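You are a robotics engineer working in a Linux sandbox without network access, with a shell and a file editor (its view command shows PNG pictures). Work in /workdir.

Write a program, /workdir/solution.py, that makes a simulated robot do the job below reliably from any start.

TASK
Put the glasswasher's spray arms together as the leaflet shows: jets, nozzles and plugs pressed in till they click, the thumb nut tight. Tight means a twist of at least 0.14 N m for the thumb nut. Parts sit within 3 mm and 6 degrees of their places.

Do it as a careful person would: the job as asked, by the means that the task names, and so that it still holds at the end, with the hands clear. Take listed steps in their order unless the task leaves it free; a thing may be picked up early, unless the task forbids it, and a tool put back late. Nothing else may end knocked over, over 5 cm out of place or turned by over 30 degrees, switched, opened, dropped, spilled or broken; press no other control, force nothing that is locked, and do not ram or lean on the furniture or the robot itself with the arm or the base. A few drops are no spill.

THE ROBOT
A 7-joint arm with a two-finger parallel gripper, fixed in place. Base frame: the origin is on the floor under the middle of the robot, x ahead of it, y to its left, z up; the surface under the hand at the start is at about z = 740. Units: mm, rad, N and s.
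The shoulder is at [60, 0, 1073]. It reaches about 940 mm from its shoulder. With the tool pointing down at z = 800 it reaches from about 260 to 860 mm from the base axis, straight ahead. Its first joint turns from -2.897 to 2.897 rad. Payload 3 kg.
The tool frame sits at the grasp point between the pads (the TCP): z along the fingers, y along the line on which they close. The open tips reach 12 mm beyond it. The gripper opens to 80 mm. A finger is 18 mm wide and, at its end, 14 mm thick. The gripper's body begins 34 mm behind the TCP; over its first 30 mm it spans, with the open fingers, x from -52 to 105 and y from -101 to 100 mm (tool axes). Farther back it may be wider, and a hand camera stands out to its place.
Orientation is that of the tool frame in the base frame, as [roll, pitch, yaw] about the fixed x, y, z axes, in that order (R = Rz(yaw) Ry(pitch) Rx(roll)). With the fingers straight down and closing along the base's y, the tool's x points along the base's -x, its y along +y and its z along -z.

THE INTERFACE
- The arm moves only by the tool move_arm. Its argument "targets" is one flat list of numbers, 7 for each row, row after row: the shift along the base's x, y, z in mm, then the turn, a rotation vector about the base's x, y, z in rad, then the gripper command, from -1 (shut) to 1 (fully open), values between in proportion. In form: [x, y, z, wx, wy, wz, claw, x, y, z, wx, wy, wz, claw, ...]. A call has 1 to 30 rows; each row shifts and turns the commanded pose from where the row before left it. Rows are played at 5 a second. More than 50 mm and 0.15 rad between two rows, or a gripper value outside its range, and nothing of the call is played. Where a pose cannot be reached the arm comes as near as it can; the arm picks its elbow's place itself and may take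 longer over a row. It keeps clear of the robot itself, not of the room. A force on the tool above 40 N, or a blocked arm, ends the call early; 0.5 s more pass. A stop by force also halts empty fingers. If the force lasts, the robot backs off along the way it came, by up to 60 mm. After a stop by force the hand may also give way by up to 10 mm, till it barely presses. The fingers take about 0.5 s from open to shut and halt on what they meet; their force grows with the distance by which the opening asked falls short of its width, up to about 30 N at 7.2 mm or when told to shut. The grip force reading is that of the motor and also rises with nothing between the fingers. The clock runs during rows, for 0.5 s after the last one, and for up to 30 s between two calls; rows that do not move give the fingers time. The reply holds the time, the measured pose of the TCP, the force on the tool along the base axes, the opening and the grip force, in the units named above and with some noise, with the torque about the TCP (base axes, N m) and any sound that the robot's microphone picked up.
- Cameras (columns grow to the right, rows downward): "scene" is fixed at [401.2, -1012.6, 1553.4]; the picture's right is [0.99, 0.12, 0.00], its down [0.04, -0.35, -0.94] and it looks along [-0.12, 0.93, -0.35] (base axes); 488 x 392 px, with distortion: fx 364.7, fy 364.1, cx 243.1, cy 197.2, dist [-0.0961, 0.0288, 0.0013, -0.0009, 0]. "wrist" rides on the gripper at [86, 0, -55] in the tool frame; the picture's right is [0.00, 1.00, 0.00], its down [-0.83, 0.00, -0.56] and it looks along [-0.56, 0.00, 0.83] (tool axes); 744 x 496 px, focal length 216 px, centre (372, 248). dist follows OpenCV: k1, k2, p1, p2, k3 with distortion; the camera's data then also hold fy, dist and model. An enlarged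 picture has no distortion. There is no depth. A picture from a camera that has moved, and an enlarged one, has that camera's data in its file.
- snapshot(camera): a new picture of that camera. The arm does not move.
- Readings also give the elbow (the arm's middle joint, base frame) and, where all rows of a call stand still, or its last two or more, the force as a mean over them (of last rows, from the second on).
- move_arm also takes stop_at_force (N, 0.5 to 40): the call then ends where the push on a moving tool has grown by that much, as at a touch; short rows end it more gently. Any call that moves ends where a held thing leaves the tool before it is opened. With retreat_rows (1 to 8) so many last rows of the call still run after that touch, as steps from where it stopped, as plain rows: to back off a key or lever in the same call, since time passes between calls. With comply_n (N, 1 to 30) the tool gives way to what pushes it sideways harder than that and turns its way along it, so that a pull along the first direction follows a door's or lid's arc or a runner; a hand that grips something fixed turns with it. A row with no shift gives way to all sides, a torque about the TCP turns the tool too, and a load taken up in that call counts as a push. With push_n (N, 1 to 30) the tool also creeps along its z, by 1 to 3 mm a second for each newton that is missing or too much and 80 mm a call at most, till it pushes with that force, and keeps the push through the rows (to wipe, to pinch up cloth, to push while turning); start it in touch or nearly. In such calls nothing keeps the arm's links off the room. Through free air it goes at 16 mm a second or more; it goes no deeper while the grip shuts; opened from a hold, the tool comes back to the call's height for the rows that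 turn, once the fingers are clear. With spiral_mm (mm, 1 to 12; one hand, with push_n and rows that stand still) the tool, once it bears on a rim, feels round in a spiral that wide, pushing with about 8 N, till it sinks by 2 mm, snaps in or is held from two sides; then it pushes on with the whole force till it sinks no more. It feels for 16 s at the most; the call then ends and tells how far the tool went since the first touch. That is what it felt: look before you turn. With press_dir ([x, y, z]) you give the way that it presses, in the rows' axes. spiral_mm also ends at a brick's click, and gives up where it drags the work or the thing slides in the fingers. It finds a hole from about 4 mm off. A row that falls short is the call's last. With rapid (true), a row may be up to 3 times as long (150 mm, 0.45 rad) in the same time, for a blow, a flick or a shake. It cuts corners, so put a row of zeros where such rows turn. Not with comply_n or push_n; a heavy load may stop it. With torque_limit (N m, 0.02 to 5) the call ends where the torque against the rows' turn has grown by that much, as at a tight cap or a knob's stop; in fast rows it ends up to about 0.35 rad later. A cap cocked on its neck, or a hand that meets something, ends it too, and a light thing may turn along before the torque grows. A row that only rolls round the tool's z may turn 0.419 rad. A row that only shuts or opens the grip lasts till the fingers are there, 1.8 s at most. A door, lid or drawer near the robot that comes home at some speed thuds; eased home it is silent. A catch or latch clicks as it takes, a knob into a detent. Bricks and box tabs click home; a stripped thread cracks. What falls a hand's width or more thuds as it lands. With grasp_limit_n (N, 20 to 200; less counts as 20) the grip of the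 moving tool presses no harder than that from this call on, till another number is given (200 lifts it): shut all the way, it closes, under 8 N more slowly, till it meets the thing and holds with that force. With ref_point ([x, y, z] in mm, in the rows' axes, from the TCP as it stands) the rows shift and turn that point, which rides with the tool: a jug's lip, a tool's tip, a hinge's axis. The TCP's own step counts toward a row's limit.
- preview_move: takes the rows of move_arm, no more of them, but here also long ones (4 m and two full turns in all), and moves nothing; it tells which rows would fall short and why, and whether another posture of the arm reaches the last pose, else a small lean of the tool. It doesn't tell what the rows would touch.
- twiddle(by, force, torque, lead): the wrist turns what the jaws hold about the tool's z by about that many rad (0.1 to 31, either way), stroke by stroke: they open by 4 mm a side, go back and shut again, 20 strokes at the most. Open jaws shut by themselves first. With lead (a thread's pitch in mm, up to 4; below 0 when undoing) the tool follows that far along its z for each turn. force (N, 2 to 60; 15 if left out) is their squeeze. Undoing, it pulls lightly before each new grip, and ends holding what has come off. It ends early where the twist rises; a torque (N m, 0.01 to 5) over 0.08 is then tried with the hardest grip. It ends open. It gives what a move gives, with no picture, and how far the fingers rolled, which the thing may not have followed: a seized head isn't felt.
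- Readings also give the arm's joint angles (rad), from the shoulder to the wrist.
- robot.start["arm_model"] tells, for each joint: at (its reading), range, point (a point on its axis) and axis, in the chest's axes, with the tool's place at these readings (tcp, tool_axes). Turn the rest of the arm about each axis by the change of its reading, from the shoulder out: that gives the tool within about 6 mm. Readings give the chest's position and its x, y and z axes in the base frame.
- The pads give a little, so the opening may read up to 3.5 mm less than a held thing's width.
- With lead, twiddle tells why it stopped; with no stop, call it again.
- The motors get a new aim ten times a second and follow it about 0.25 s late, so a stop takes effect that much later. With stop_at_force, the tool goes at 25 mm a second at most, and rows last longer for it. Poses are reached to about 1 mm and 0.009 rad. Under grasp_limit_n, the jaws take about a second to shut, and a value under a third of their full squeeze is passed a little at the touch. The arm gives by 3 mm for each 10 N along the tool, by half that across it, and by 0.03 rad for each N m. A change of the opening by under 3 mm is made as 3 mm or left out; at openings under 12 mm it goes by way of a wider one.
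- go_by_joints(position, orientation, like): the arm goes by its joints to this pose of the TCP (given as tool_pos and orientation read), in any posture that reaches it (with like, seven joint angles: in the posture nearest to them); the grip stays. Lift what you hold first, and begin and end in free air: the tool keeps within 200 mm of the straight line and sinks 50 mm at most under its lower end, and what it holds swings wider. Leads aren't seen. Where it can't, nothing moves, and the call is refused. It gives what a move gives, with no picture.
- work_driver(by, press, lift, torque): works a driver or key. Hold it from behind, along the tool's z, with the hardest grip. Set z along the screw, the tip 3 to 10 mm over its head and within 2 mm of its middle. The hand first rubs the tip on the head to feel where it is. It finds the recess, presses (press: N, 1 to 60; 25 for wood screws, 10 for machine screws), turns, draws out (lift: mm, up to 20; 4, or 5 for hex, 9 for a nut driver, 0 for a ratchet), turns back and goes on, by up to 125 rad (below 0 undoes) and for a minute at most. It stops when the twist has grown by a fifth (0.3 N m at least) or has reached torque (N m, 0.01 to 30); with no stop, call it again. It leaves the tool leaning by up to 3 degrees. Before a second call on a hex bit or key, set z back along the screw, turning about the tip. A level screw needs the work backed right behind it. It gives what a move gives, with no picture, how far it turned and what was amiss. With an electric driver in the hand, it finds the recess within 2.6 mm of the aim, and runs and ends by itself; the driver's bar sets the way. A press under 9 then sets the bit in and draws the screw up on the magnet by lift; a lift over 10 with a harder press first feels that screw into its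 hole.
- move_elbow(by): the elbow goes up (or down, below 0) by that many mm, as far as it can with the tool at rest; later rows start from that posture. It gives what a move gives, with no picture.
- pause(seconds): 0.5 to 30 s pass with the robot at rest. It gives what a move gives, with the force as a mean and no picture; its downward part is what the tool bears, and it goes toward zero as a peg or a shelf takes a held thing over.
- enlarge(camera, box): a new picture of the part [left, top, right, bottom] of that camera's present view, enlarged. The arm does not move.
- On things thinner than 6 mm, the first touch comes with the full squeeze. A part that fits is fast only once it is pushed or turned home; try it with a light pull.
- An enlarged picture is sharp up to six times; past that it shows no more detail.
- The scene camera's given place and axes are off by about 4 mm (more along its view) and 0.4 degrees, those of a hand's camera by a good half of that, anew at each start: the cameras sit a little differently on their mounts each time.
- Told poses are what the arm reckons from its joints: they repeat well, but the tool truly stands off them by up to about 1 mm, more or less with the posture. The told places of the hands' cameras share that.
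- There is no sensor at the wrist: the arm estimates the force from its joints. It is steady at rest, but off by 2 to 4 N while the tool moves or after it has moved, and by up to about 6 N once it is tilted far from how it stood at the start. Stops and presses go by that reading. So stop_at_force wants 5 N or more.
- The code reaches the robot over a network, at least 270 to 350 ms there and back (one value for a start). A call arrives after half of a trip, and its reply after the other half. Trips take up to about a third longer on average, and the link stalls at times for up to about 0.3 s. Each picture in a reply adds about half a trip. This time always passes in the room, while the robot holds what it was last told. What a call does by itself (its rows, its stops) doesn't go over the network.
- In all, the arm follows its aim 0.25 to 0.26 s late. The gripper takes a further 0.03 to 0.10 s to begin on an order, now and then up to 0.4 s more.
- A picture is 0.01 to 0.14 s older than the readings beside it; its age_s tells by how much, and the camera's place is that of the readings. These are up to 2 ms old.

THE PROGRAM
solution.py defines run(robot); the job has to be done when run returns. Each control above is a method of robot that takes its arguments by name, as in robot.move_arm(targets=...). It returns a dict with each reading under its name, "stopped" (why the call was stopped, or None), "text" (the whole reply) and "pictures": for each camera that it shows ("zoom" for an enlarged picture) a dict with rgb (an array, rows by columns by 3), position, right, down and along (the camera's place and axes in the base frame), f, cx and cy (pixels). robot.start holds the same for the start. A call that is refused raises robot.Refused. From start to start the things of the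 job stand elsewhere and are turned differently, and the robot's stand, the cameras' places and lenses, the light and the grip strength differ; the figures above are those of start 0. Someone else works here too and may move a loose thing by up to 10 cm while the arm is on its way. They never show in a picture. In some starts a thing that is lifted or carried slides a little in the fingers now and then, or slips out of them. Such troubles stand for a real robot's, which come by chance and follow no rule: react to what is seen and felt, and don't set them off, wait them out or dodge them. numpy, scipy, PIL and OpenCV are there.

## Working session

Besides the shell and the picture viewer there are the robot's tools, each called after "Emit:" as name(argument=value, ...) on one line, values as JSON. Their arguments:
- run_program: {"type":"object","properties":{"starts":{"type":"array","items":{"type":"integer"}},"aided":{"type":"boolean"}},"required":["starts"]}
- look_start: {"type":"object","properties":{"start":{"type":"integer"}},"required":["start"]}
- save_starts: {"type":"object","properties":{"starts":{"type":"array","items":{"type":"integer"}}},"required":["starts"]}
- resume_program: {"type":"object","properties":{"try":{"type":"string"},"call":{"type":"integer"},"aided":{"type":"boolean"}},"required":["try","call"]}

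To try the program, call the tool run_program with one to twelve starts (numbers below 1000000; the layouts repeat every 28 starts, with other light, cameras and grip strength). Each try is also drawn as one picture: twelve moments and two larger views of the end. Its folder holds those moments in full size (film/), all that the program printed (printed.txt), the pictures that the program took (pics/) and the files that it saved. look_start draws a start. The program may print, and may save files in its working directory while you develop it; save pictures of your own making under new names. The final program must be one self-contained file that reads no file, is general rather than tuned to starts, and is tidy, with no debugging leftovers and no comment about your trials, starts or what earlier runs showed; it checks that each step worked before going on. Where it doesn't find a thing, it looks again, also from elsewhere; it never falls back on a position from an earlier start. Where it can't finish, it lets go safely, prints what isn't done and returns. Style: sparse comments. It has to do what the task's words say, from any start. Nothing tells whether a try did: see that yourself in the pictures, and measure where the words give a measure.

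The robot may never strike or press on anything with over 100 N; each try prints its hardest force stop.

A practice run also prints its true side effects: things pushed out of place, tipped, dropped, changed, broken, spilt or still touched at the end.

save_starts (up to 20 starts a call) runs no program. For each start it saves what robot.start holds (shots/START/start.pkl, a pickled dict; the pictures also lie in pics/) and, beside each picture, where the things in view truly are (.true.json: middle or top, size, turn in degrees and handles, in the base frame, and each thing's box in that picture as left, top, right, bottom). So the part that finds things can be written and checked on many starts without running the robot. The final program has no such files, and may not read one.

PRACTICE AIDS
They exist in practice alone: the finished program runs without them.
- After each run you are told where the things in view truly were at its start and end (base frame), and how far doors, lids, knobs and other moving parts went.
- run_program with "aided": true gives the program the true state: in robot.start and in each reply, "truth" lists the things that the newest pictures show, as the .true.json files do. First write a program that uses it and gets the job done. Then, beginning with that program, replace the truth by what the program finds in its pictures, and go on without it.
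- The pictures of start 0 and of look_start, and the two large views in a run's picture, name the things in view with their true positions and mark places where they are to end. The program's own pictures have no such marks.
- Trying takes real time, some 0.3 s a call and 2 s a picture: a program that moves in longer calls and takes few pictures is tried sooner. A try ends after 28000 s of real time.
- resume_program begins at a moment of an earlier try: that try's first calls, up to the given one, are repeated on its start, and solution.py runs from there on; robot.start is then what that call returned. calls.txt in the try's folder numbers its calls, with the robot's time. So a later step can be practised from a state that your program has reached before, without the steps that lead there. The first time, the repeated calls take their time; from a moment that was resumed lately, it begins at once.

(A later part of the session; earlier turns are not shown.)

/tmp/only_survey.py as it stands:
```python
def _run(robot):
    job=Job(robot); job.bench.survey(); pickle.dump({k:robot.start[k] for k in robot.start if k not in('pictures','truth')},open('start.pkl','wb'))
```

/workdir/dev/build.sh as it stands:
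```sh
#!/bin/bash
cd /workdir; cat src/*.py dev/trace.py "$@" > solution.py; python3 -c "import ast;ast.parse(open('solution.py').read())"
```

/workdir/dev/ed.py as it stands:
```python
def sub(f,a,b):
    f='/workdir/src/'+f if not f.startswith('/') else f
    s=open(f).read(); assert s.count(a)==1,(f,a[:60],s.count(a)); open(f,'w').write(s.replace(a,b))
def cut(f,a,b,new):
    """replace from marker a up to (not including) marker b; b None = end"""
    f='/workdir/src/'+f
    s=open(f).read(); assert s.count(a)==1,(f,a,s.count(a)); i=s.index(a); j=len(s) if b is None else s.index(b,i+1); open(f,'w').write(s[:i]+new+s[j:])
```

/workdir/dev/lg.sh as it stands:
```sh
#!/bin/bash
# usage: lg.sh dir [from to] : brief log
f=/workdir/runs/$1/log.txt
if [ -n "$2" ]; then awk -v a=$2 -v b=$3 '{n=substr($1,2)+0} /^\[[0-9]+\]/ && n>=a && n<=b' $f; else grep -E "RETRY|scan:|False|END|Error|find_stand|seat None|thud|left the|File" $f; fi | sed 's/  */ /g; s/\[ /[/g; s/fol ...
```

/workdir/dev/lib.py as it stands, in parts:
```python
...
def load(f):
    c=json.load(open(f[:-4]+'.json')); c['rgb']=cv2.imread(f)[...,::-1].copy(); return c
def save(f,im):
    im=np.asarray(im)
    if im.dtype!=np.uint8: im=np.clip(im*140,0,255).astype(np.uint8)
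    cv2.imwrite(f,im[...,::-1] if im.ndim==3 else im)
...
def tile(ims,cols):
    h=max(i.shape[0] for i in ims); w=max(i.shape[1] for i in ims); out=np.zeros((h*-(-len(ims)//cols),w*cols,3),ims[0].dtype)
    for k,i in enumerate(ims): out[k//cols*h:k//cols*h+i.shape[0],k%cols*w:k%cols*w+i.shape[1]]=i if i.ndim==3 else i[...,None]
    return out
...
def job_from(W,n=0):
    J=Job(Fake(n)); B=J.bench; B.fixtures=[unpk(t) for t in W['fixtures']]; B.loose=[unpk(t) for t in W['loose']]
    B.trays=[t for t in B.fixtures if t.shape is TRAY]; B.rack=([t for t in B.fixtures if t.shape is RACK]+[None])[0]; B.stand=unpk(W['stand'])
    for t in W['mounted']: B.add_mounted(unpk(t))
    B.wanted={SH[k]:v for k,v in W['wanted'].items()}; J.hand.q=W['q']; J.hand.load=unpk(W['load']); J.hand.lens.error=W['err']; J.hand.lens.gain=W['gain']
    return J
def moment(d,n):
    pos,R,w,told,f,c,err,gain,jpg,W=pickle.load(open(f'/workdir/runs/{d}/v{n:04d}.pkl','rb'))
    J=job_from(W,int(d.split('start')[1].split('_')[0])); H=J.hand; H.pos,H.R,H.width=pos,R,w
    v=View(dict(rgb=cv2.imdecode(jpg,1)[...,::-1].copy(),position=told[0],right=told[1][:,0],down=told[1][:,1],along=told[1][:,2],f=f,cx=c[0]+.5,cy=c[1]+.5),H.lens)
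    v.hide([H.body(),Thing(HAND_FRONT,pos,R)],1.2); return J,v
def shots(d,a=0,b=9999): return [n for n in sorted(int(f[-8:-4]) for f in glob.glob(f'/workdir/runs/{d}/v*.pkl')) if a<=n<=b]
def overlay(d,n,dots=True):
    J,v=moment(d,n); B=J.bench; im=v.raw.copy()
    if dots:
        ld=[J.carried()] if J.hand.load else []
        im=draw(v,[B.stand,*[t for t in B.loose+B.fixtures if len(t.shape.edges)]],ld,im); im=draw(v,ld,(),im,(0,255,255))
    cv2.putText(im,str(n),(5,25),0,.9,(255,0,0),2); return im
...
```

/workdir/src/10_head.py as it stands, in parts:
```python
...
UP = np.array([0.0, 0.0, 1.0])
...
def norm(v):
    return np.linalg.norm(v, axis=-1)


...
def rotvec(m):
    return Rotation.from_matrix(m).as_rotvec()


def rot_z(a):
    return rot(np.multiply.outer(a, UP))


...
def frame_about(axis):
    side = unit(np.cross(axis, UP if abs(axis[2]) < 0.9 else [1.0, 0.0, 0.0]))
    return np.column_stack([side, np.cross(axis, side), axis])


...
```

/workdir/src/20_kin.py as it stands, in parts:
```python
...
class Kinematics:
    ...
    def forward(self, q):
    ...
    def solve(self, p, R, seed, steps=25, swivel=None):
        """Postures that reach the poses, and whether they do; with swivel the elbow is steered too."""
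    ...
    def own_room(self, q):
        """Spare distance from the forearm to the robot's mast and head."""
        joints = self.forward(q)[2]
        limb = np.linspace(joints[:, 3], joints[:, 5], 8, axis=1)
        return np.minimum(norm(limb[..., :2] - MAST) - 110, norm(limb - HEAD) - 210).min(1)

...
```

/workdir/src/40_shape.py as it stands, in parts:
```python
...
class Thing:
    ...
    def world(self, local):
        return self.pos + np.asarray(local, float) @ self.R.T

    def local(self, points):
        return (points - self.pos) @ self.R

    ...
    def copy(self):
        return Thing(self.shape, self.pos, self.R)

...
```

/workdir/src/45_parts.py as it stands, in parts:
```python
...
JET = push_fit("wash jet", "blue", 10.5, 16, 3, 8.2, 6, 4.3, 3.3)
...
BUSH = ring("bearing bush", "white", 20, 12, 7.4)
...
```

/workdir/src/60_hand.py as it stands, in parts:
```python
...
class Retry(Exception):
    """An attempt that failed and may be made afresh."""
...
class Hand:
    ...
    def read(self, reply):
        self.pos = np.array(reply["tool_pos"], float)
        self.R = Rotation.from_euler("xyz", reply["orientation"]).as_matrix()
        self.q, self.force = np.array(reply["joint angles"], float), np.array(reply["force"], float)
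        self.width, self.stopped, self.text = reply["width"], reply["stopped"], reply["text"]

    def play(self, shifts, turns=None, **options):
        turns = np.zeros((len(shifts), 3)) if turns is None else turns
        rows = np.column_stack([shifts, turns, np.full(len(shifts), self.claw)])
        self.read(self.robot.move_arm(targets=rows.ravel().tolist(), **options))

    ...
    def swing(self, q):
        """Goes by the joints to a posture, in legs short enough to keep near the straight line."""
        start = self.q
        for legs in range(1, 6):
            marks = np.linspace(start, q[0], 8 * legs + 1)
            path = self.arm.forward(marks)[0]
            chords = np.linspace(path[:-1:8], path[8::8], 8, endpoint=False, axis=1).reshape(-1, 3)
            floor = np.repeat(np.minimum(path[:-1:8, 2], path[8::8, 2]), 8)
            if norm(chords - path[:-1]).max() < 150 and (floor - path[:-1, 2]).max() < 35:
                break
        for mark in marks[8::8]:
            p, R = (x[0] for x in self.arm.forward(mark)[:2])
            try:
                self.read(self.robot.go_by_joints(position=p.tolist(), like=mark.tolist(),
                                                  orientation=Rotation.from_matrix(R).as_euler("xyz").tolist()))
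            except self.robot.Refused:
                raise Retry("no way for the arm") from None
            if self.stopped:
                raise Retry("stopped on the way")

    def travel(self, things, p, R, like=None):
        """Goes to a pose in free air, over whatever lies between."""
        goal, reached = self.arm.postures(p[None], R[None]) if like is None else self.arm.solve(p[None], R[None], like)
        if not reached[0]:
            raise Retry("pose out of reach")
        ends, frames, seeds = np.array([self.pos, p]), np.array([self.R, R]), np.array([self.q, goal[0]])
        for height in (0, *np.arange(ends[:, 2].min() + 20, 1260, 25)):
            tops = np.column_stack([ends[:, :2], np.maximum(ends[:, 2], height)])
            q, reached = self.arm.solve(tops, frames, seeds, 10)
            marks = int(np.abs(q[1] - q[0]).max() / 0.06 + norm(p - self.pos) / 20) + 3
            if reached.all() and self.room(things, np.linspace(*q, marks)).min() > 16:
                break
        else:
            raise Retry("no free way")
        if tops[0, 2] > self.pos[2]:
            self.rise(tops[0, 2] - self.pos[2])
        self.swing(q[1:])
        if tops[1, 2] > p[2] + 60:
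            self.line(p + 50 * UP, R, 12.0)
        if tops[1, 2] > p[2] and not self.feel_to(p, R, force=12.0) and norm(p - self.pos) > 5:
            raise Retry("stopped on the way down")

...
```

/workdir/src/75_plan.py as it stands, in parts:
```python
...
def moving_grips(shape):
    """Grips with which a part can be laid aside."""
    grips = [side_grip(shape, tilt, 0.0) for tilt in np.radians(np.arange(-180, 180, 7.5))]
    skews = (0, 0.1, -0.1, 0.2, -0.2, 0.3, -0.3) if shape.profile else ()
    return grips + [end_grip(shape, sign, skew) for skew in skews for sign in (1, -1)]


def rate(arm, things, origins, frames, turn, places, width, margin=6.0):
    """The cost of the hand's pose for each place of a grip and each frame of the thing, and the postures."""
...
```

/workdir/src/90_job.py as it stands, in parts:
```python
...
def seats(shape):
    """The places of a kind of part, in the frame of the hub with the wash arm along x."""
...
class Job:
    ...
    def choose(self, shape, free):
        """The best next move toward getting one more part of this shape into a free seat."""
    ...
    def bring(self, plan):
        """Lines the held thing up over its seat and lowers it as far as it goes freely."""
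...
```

```bash
cd /workdir; W=230 dev/lg.sh 019_start1 | head -60; grep "choose" runs/019_start1/log.txt | sed 's/  */ /g' | cut -c1-230
```

```text
[26] scan: [546.18 227.26 739.85] 200 new: [jet [654.7 374. 752.7] t5 s0.98, jet [658.2 344.9 754.4] t87 s0.98, jet [503.1 222.1 757.8] t0 s0.96, jet [656. 379.2 748.2] t87 s0.95] gone: [jet [658.4 344.4 754.1] t91 s0.97, jet [654
[189] choose: clock 362.1 jet [658.2 344.9 754.4] t87 s0.98 cost 1.09 w21.0 take tilt 5 put tilt 7 held [6.44 0. 5.85] lift 0.8 seat None at [183.32 602.16 753.69] (10s)
[215] scan: [183.32 602.16 753.69] 70 new: [jet [184.1 600.8 754.6] t89 s0.96] gone: [] 
[255] scan: [656.04 379.21 748.24] 70 new: [] gone: [jet [656. 379.2 748.2] t87 s0.95] 
[255] RETRY in choose: there is no way to take the jet | [650.7 377.5 890.1] w0.0 None
[263] scan: [338.7 481.38 808.24] 170 new: [] gone: [] 
[271] scan: [546.13 227.58 739.86] 200 new: [jet [585.3 111.1 754.7] t91 s0.94] gone: [] (4s)
[271] choose: clock 550.1 nozzle [548.5 130.4 752.5] t91 s0.93 cost 3.76 w27.0 take tilt 0 put tilt 0 held [-7.5 4.5 12. ] lift 0.8 seat None at [183.38 602.11 751.8 ] (15s)
[276] RETRY in take: the fingers met something | [545.4 123.5 769.5] w32.9 TOUCH
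[278] choose: clock 578.6 nozzle [548.5 130.4 752.4] t91 s0.94 cost 3.87 w27.0 take tilt 0 put tilt 0 held [-7.5 4.5 12. ] lift 0.8 seat None at [183.36 602.07 751.8 ] (8s)
[302] scan: [183.36 602.07 751.8 ] 70 new: [nozzle [183.3 604.9 752.5] t89 s0.94] gone: [] 
[310] scan: [585.28 111.11 754.68] 70 new: [jet [584.4 111.7 754.9] t90 s0.95] gone: [jet [585.3 111.1 754.7] t91 s0.94] 
[310] RETRY in choose: there is no way to take the jet | [684.4 143.4 844. ] w32.6 None
[320] scan: [584.41 111.71 754.94] 70 new: [jet [584.5 111.8 754.8] t92 s0.95] gone: [jet [584.4 111.7 754.9] t90 s0.95] 
[320] RETRY in choose: there is no way to take the jet | [683.5 143.4 844.1] w32.6 None
[330] scan: [584.49 111.83 754.81] 70 new: [jet [584.2 111.7 754.8] t90 s0.95] gone: [jet [584.5 111.8 754.8] t92 s0.95] 
[330] RETRY in choose: there is no way to take the jet | [683.4 143.9 843.6] w32.6 None
[340] scan: [584.18 111.67 754.81] 70 new: [jet [584.3 111.7 754.9] t90 s0.95] gone: [jet [584.2 111.7 754.8] t90 s0.95] 
[340] RETRY in choose: there is no way to take the jet | [683.2 143.4 843.5] w32.6 None
[350] scan: [584.31 111.67 754.9 ] 70 new: [jet [584.5 111.9 755. ] t91 s0.95] gone: [jet [584.3 111.7 754.9] t90 s0.95] 
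[350] RETRY in choose: there is no way to take the jet | [683.4 143.9 844.1] w32.6 None
[360] scan: [584.5 111.86 755.03] 70 new: [jet [584.5 111.7 755. ] t92 s0.95] gone: [jet [584.5 111.9 755. ] t91 s0.95] 
[360] RETRY in choose: there is no way to take the jet | [683.8 143.8 844.2] w32.6 None
END clock 818.0 cpu 167
[26] choose: ===== clock 76.6 bearing bush [601.1 359.1 743.7] t0 s0.90 cost 3.41 w40 take tilt 12 put tilt 12 held [-1.25 0. 16.87] lift 52.0 seat [ 0. 0. 36.] at [298.72 482.39 776.77] (7s)
[46] choose: ===== clock 123.4 wash arm [241.7 652.4 743.8] t0 s0.83 cost 0.37 w22.0 take tilt 0 put tilt 0 held [ 0. 0. 57.] lift 3.5 seat [ 0. 0. 48.] at [298.33 482.37 788.47] 
[66] choose: ===== clock 158.8 wash jet [503.1 222.1 757.8] t0 s0.96 cost 0.35 w21.0 take tilt 0 put tilt 0 held [ 0. 0. 14.5] lift 1.0 seat [73. 0. 68.] at [371.53 482.13 808.32] 
[96] choose: ===== clock 208.5 wash jet [581.8 415.8 753.1] t1 s0.97 cost 0.28 w21.0 take tilt 1 put tilt 0 held [ 0. 0. 14.5] lift 1.0 seat [-73. 0. 68.] at [225.04 482.33 807.39] 
[126] choose: ===== clock 258.5 wash jet [669.7 459.3 754.1] t4 s0.99 cost 0.36 w21.0 take tilt -4 put tilt 0 held [ 0. 0. 14.5] lift 1.0 seat [106. 0. 68.] at [403.85 482.76 808.5 ] 
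[158] choose: ===== clock 310.5 wash jet [654.7 374. 752.7] t5 s0.98 cost 0.51 w21.0 take tilt -5 put tilt 0 held [ 0. 0. 16.] lift 1.0 seat [-106. 0. 68.] at [192.96 484.94 807.85] 
[189] choose: ===== clock 362.1 wash jet [658.2 344.9 754.4] t87 s0.98 cost 1.09 w21.0 take tilt 5 put tilt 7 held [6.44 0. 5.85] lift 0.8 seat None at [183.32 602.16 753.69] (10s)
[215] choose: ===== clock 423.2 wash jet [184.1 600.8 754.6] t89 s0.96 cost 1.99 w21.0 take tilt 44 put tilt -45 held [ 4.6 0. 14.1] lift 4.5 seat [40. 0. 68.] at [338.1 481.75 808.95] 
[255] RETRY in choose: there is no way to take the wash jet | [650.7 377.5 890.1] w0.0 None
[271] choose: ===== clock 550.1 rinse nozzle [548.5 130.4 752.5] t91 s0.93 cost 3.76 w27.0 take tilt 0 put tilt 0 held [-7.5 4.5 12. ] lift 0.8 seat None at [183.38 602.11 751.8 ] (15s)
[278] choose: ===== clock 578.6 rinse nozzle [548.5 130.4 752.4] t91 s0.94 cost 3.87 w27.0 take tilt 0 put tilt 0 held [-7.5 4.5 12. ] lift 0.8 seat None at [183.36 602.07 751.8 ] (8s)
[310] RETRY in choose: there is no way to take the wash jet | [684.4 143.4 844. ] w32.6 None
[320] RETRY in choose: there is no way to take the wash jet | [683.5 143.4 844.1] w32.6 None
[330] RETRY in choose: there is no way to take the wash jet | [683.4 143.9 843.6] w32.6 None
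[340] RETRY in choose: there is no way to take the wash jet | [683.2 143.4 843.5] w32.6 None
[350] RETRY in choose: there is no way to take the wash jet | [683.4 143.9 844.1] w32.6 None
[360] RETRY in choose: there is no way to take the wash jet | [683.8 143.8 844.2] w32.6 None
```

```bash
cd /workdir; grep "choose" runs/019_start20/log.txt | sed 's/  */ /g' | cut -c1-230; cat > /tmp/a.py <<'E'
import sys; sys.path.insert(0,'/workdir/dev')
from lib import *
W=pickle.load(open('/workdir/runs/019_start20/world.pkl','rb')); J=job_from(W,20); B=J.bench; H=J.hand
p=J.choose(BUSH,seats(BUSH)); print(p.cost,p.take_q,p.put_q,p.lift)
part=p.part; R=part.R@p.take_turn; pos=part.world(p.take_at)+65*UP
q,ok=H.arm.solve(pos[None],R[None],p.take_q); H.q=q[0]; H.pos,H.R=pos,R; H.width=37.8; H.claw=-1; H.load=p.held.copy(); B.loose.remove(part)
print(pos,q, Rotation.from_matrix(R).as_euler('xyz'))
class Rb:
    Refused=Exception
    def go_by_joints(s,**k): print('GO',k); q=np.array(k['like']); print(H.arm.forward(q)[2][0], H.arm.own_room(q)); raise SystemExit
H.robot=Rb(); H.rise=lambda h:print('rise',h)
J.bring(p)
E
OMP_NUM_THREADS=1 python3 /tmp/a.py
```

```text
[26] choose: ===== clock 77.0 bearing bush [318.4 597.5 743. ] t0 s0.89 cost 2.66 w40 take tilt 45 put tilt 45 held [-10.24 0. 15.24] lift 0.7 seat [ 0. 0. 36.] at [ 27.43 661.57 775.33] (6s)
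2.658233533934417 [ 1.3   1.31 -0.01  0.79 -0.4   1.73 -0.51] [1.45 1.1  0.01 1.08 0.54 1.55 0.65] 0.7
[317.27 600.86 826.07] [[ 1.3   1.14 -0.    0.91 -0.41  1.77 -0.52]] [ 3.14 -0.79 -1.26]
GO {'position': [30.289884048100703, 663.6488819573394, 929.347609437752], 'like': [1.4386328038958032, 0.8872427896052375, 0.00946269936859172, 1.117661135829858, 0.5411102043084158, 1.7116047209204805, 0.7339079549563102], 'orientation': [-3.1415926535890732, -0.7853981633966121, -2.5132741228133075]}
[[  60.      0.1  1073.1 ]
 [  60.      0.1  1073.1 ]
 [  92.27  242.97 1272.63]
 [  98.4   294.74 1208.66]
 [ 145.98  674.81 1121.99]
 [ 145.98  674.81 1121.99]
 [  87.45  705.23 1000.09]] [183.3]
```

```bash
cd /workdir; cat > solution.py <<'E'
import numpy as np
def run(robot):
    print(robot.start['tool_pos'],robot.start['joint angles'],robot.start['orientation'])
    k={'position': [30.289884048100703, 663.6488819573394, 929.347609437752], 'like': [1.4386328038958032, 0.8872427896052375, 0.00946269936859172, 1.117661135829858, 0.5411102043084158, 1.7116047209204805, 0.7339079549563102], 'orientation': [-3.1415926535890732, -0.7853981633966121, -2.5132741228133075]}
    d=np.array(k['position'])-robot.start['tool_pos']
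    print(robot.preview_move(targets=[*d,0,0,-1.2533,-1])['text'])
    for kk in (k,{a:k[a] for a in('position','orientation')}):
        try:
            r=robot.go_by_joints(**kk); print(r['text']); break
        except robot.Refused as e: print('REF',e)
E
```

```text
(no output)
```

Emit:
resume_program(try="019_start20", call=34)

```text
start 20: the program ran to its end; ended at 110 s after 3 calls; force stops 0; side effects: arms bush is still touched; picture: runs/020_start20/film.png
truly, at the start (base frame, mm): spray arm hub middle [29.0, 662.0, 806.0], turned -156.0 degrees; wash arm middle [-259.0, 587.0, 772.0], turned 89.0 degrees; rinse arm middle [-359.0, 588.0, 753.0], turned 89.0 degrees; bearing bush middle [319.0, 598.0, 750.0], turned 3.0 degrees; arm spacer middle [351.0, 700.0, 754.0], turned 156.0 degrees; thrust washer middle [195.0, 655.0, 745.0], turned 67.0 degrees; wash jet middle [253.0, 694.0, 756.0], turned -10.0 degrees; wash jet middle [454.0, 443.0, 756.0], turned 158.0 degrees; wash jet middle [226.0, 501.0, 756.0], turned -53.0 degrees; wash jet middle [315.0, 505.0, 761.0], turned 0.0 degrees; wash jet middle [195.0, 428.0, 752.0], turned -159.0 degrees; wash jet middle [436.0, 606.0, 756.0], turned 60.0 degrees; end plug middle [273.0, 744.0, 756.0], turned 161.0 degrees; end plug middle [479.0, 525.0, 752.0], turned -86.0 degrees; rinse nozzle middle [365.0, 428.0, 752.0], turned 115.0 degrees; rinse nozzle middle [415.0, 460.0, 762.0], turned 0.0 degrees
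truly, at the end (base frame, mm): spray arm hub middle [29.0, 662.0, 806.0], turned -156.0 degrees; wash arm middle [-259.0, 587.0, 772.0], turned 89.0 degrees; rinse arm middle [-359.0, 588.0, 753.0], turned 89.0 degrees; bearing bush middle [28.0, 662.0, 915.0], turned -69.0 degrees; arm spacer middle [351.0, 700.0, 754.0], turned 156.0 degrees; thrust washer middle [195.0, 655.0, 745.0], turned 67.0 degrees; wash jet middle [253.0, 694.0, 756.0], turned -10.0 degrees; wash jet middle [454.0, 443.0, 756.0], turned 158.0 degrees; wash jet middle [226.0, 501.0, 756.0], turned -53.0 degrees; wash jet middle [315.0, 505.0, 761.0], turned 0.0 degrees; wash jet middle [195.0, 428.0, 752.0], turned -159.0 degrees; wash jet middle [436.0, 606.0, 756.0], turned 60.0 degrees; end plug middle [273.0, 744.0, 756.0], turned 161.0 degrees; end plug middle [479.0, 525.0, 752.0], turned -86.0 degrees; rinse nozzle middle [365.0, 428.0, 752.0], turned 115.0 degrees; rinse nozzle middle [415.0, 460.0, 762.0], turned 0.0 degrees
[317.4, 600.6, 826.0] [1.316, 1.134, -0.028, 0.923, -0.391, 1.758, -0.529] [-3.137, -0.786, -1.257]
would fall short: row 1 (row 1: the arm is stretched; short by 240.0 mm and 0.96 rad; another posture of the arm reaches the last pose)
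REF it found no way there; nothing moved
clock: 109.3
tool_pos: [29.9, 663.4, 929.3]
orientation: [-3.136, -0.787, -2.517]
force: [-0.3, -0.7, 1.3]
moment: [0.16, -0.17, -0.02]
width: 37.7
gripper_force: 44.6
joint angles: [1.515, 0.895, -0.117, 1.107, 0.625, 1.745, 0.703]
elbow: [86.1, 297.0, 1207.0]
chest position: [-0.0, 0.1, 1073.1]
chest axes: [[1.0, 0.0, 0.0], [0.0, 1.0, 0.0], [0.0, 0.0, 1.0]]
```

```bash
cd /workdir; cat > /tmp/a.py <<'E'
import sys; sys.path.insert(0,'/workdir/dev')
from lib import *
ns=shots('019_start1',300,322); print(ns)
J,v=moment('019_start1',ns[-1]); B=J.bench
part=[t for t in B.loose if t.shape is JET][0]; T=B.trays[0]
print('local',T.local(part.pos),T.R.T@part.axis, 'rack',T.local(B.rack.pos), np.degrees(B.rack.yaw-T.yaw))
things=B.things(part); own=frame_about(part.axis)@rot_z(np.pi/2)
for grip in moving_grips(JET):
    frames=own@grip.spins; centre=(JET.low+JET.high)/2*UP; skew=grip.turn@grip.skew@grip.turn.T; places=centre+(grip.places-centre)@skew.T
    take,_=rate(J.hand.arm,things,part.pos,frames,skew@grip.turn,places,grip.width)
    if np.isfinite(take).any(): print(grip.width,grip.turn[2],take.min())
ims=[]
for n in ns[-4:]:
    J2,v=moment('019_start1',n); ims.append(overlay('019_start1',n))
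save('/workdir/pics/m.png',tile(ims,2))
E
OMP_NUM_THREADS=1 python3 /tmp/a.py
```

```text
[300, 302, 304, 306, 308, 310, 314, 316, 318, 320]
local [ 111.92 -139.94   15.08] [-0.28 -0.96 -0.01] rack [  0.   -80.28  18.  ] -0.006660299433268267
25.0 [0. 1. 0.] 0.04476394030237499
25.0 [ 0. -1.  0.] 0.038565583001851034
25.0 [0. 1. 0.] 0.04637923884071894
25.0 [ 0. -1.  0.] 0.04050495827404316
25.0 [0. 1. 0.] 0.05037978028171316
25.0 [ 0. -1.  0.] 0.03650549513707836
25.0 [0. 1. 0.] 0.04419850507084206
25.0 [ 0. -1.  0.] 0.04232422666190847
25.0 [0. 1. 0.] 0.052199582474533844
25.0 [ 0. -1.  0.] 0.034325295092195805
25.0 [0. 1. 0.] 0.04189947039869025
25.0 [ 0. -1.  0.] 0.043401770743173466
25.0 [0. 1. 0.] 0.053901072865951374
25.0 [ 0. -1.  0.] 0.03202678339990484
```

View /workdir/pics/m.png

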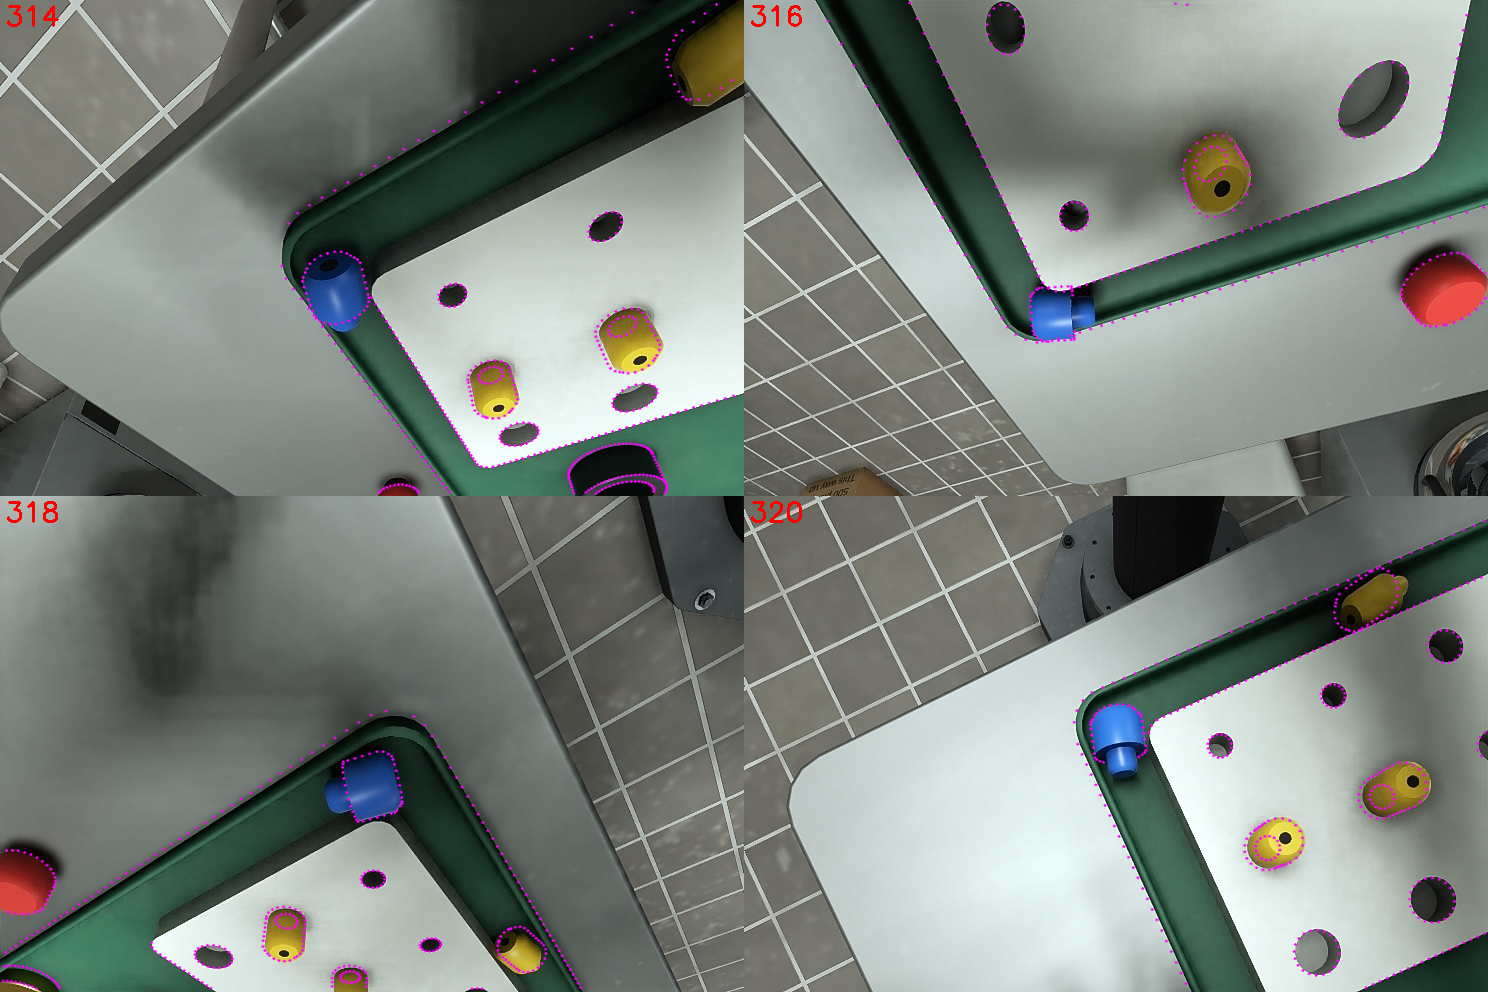

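```bash
cd /workdir; cat > /tmp/e.py <<'E'
import sys; sys.path.insert(0,'/workdir/dev')
from ed import *
cut('60_hand.py','''        for mark in marks[8::8]:''','''    def travel(''','''        for mark in marks[8::8]:
            p, R = (x[0] for x in self.arm.forward(mark)[:2])
            try:
                self.read(self.robot.go_by_joints(position=p.tolist(), like=mark.tolist(),
                                                  orientation=Rotation.from_matrix(R).as_euler("xyz").tolist()))
            except self.robot.Refused:
                self.trace(mark)
            if self.stopped or norm(p - self.pos) > 8:
                raise Retry("stopped on the way")

    def trace(self, q):
        """Goes to a posture by rows that follow the path of the joints."""
        count = int(np.abs(q - self.q).max() / 0.035) + 2
        p, R = self.arm.forward(np.linspace(self.q, q, count + 1))[:2]
        shifts, turns = np.diff(p, axis=0), rotvec(R[1:] @ R[:-1].transpose(0, 2, 1))
        for first in range(0, count, 30):
            self.play(shifts[first:first + 30], turns[first:first + 30])
            if self.stopped:
                return

''')
E
python3 /tmp/e.py; dev/build.sh /tmp/only_survey.py
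```

```text
(no output)
```

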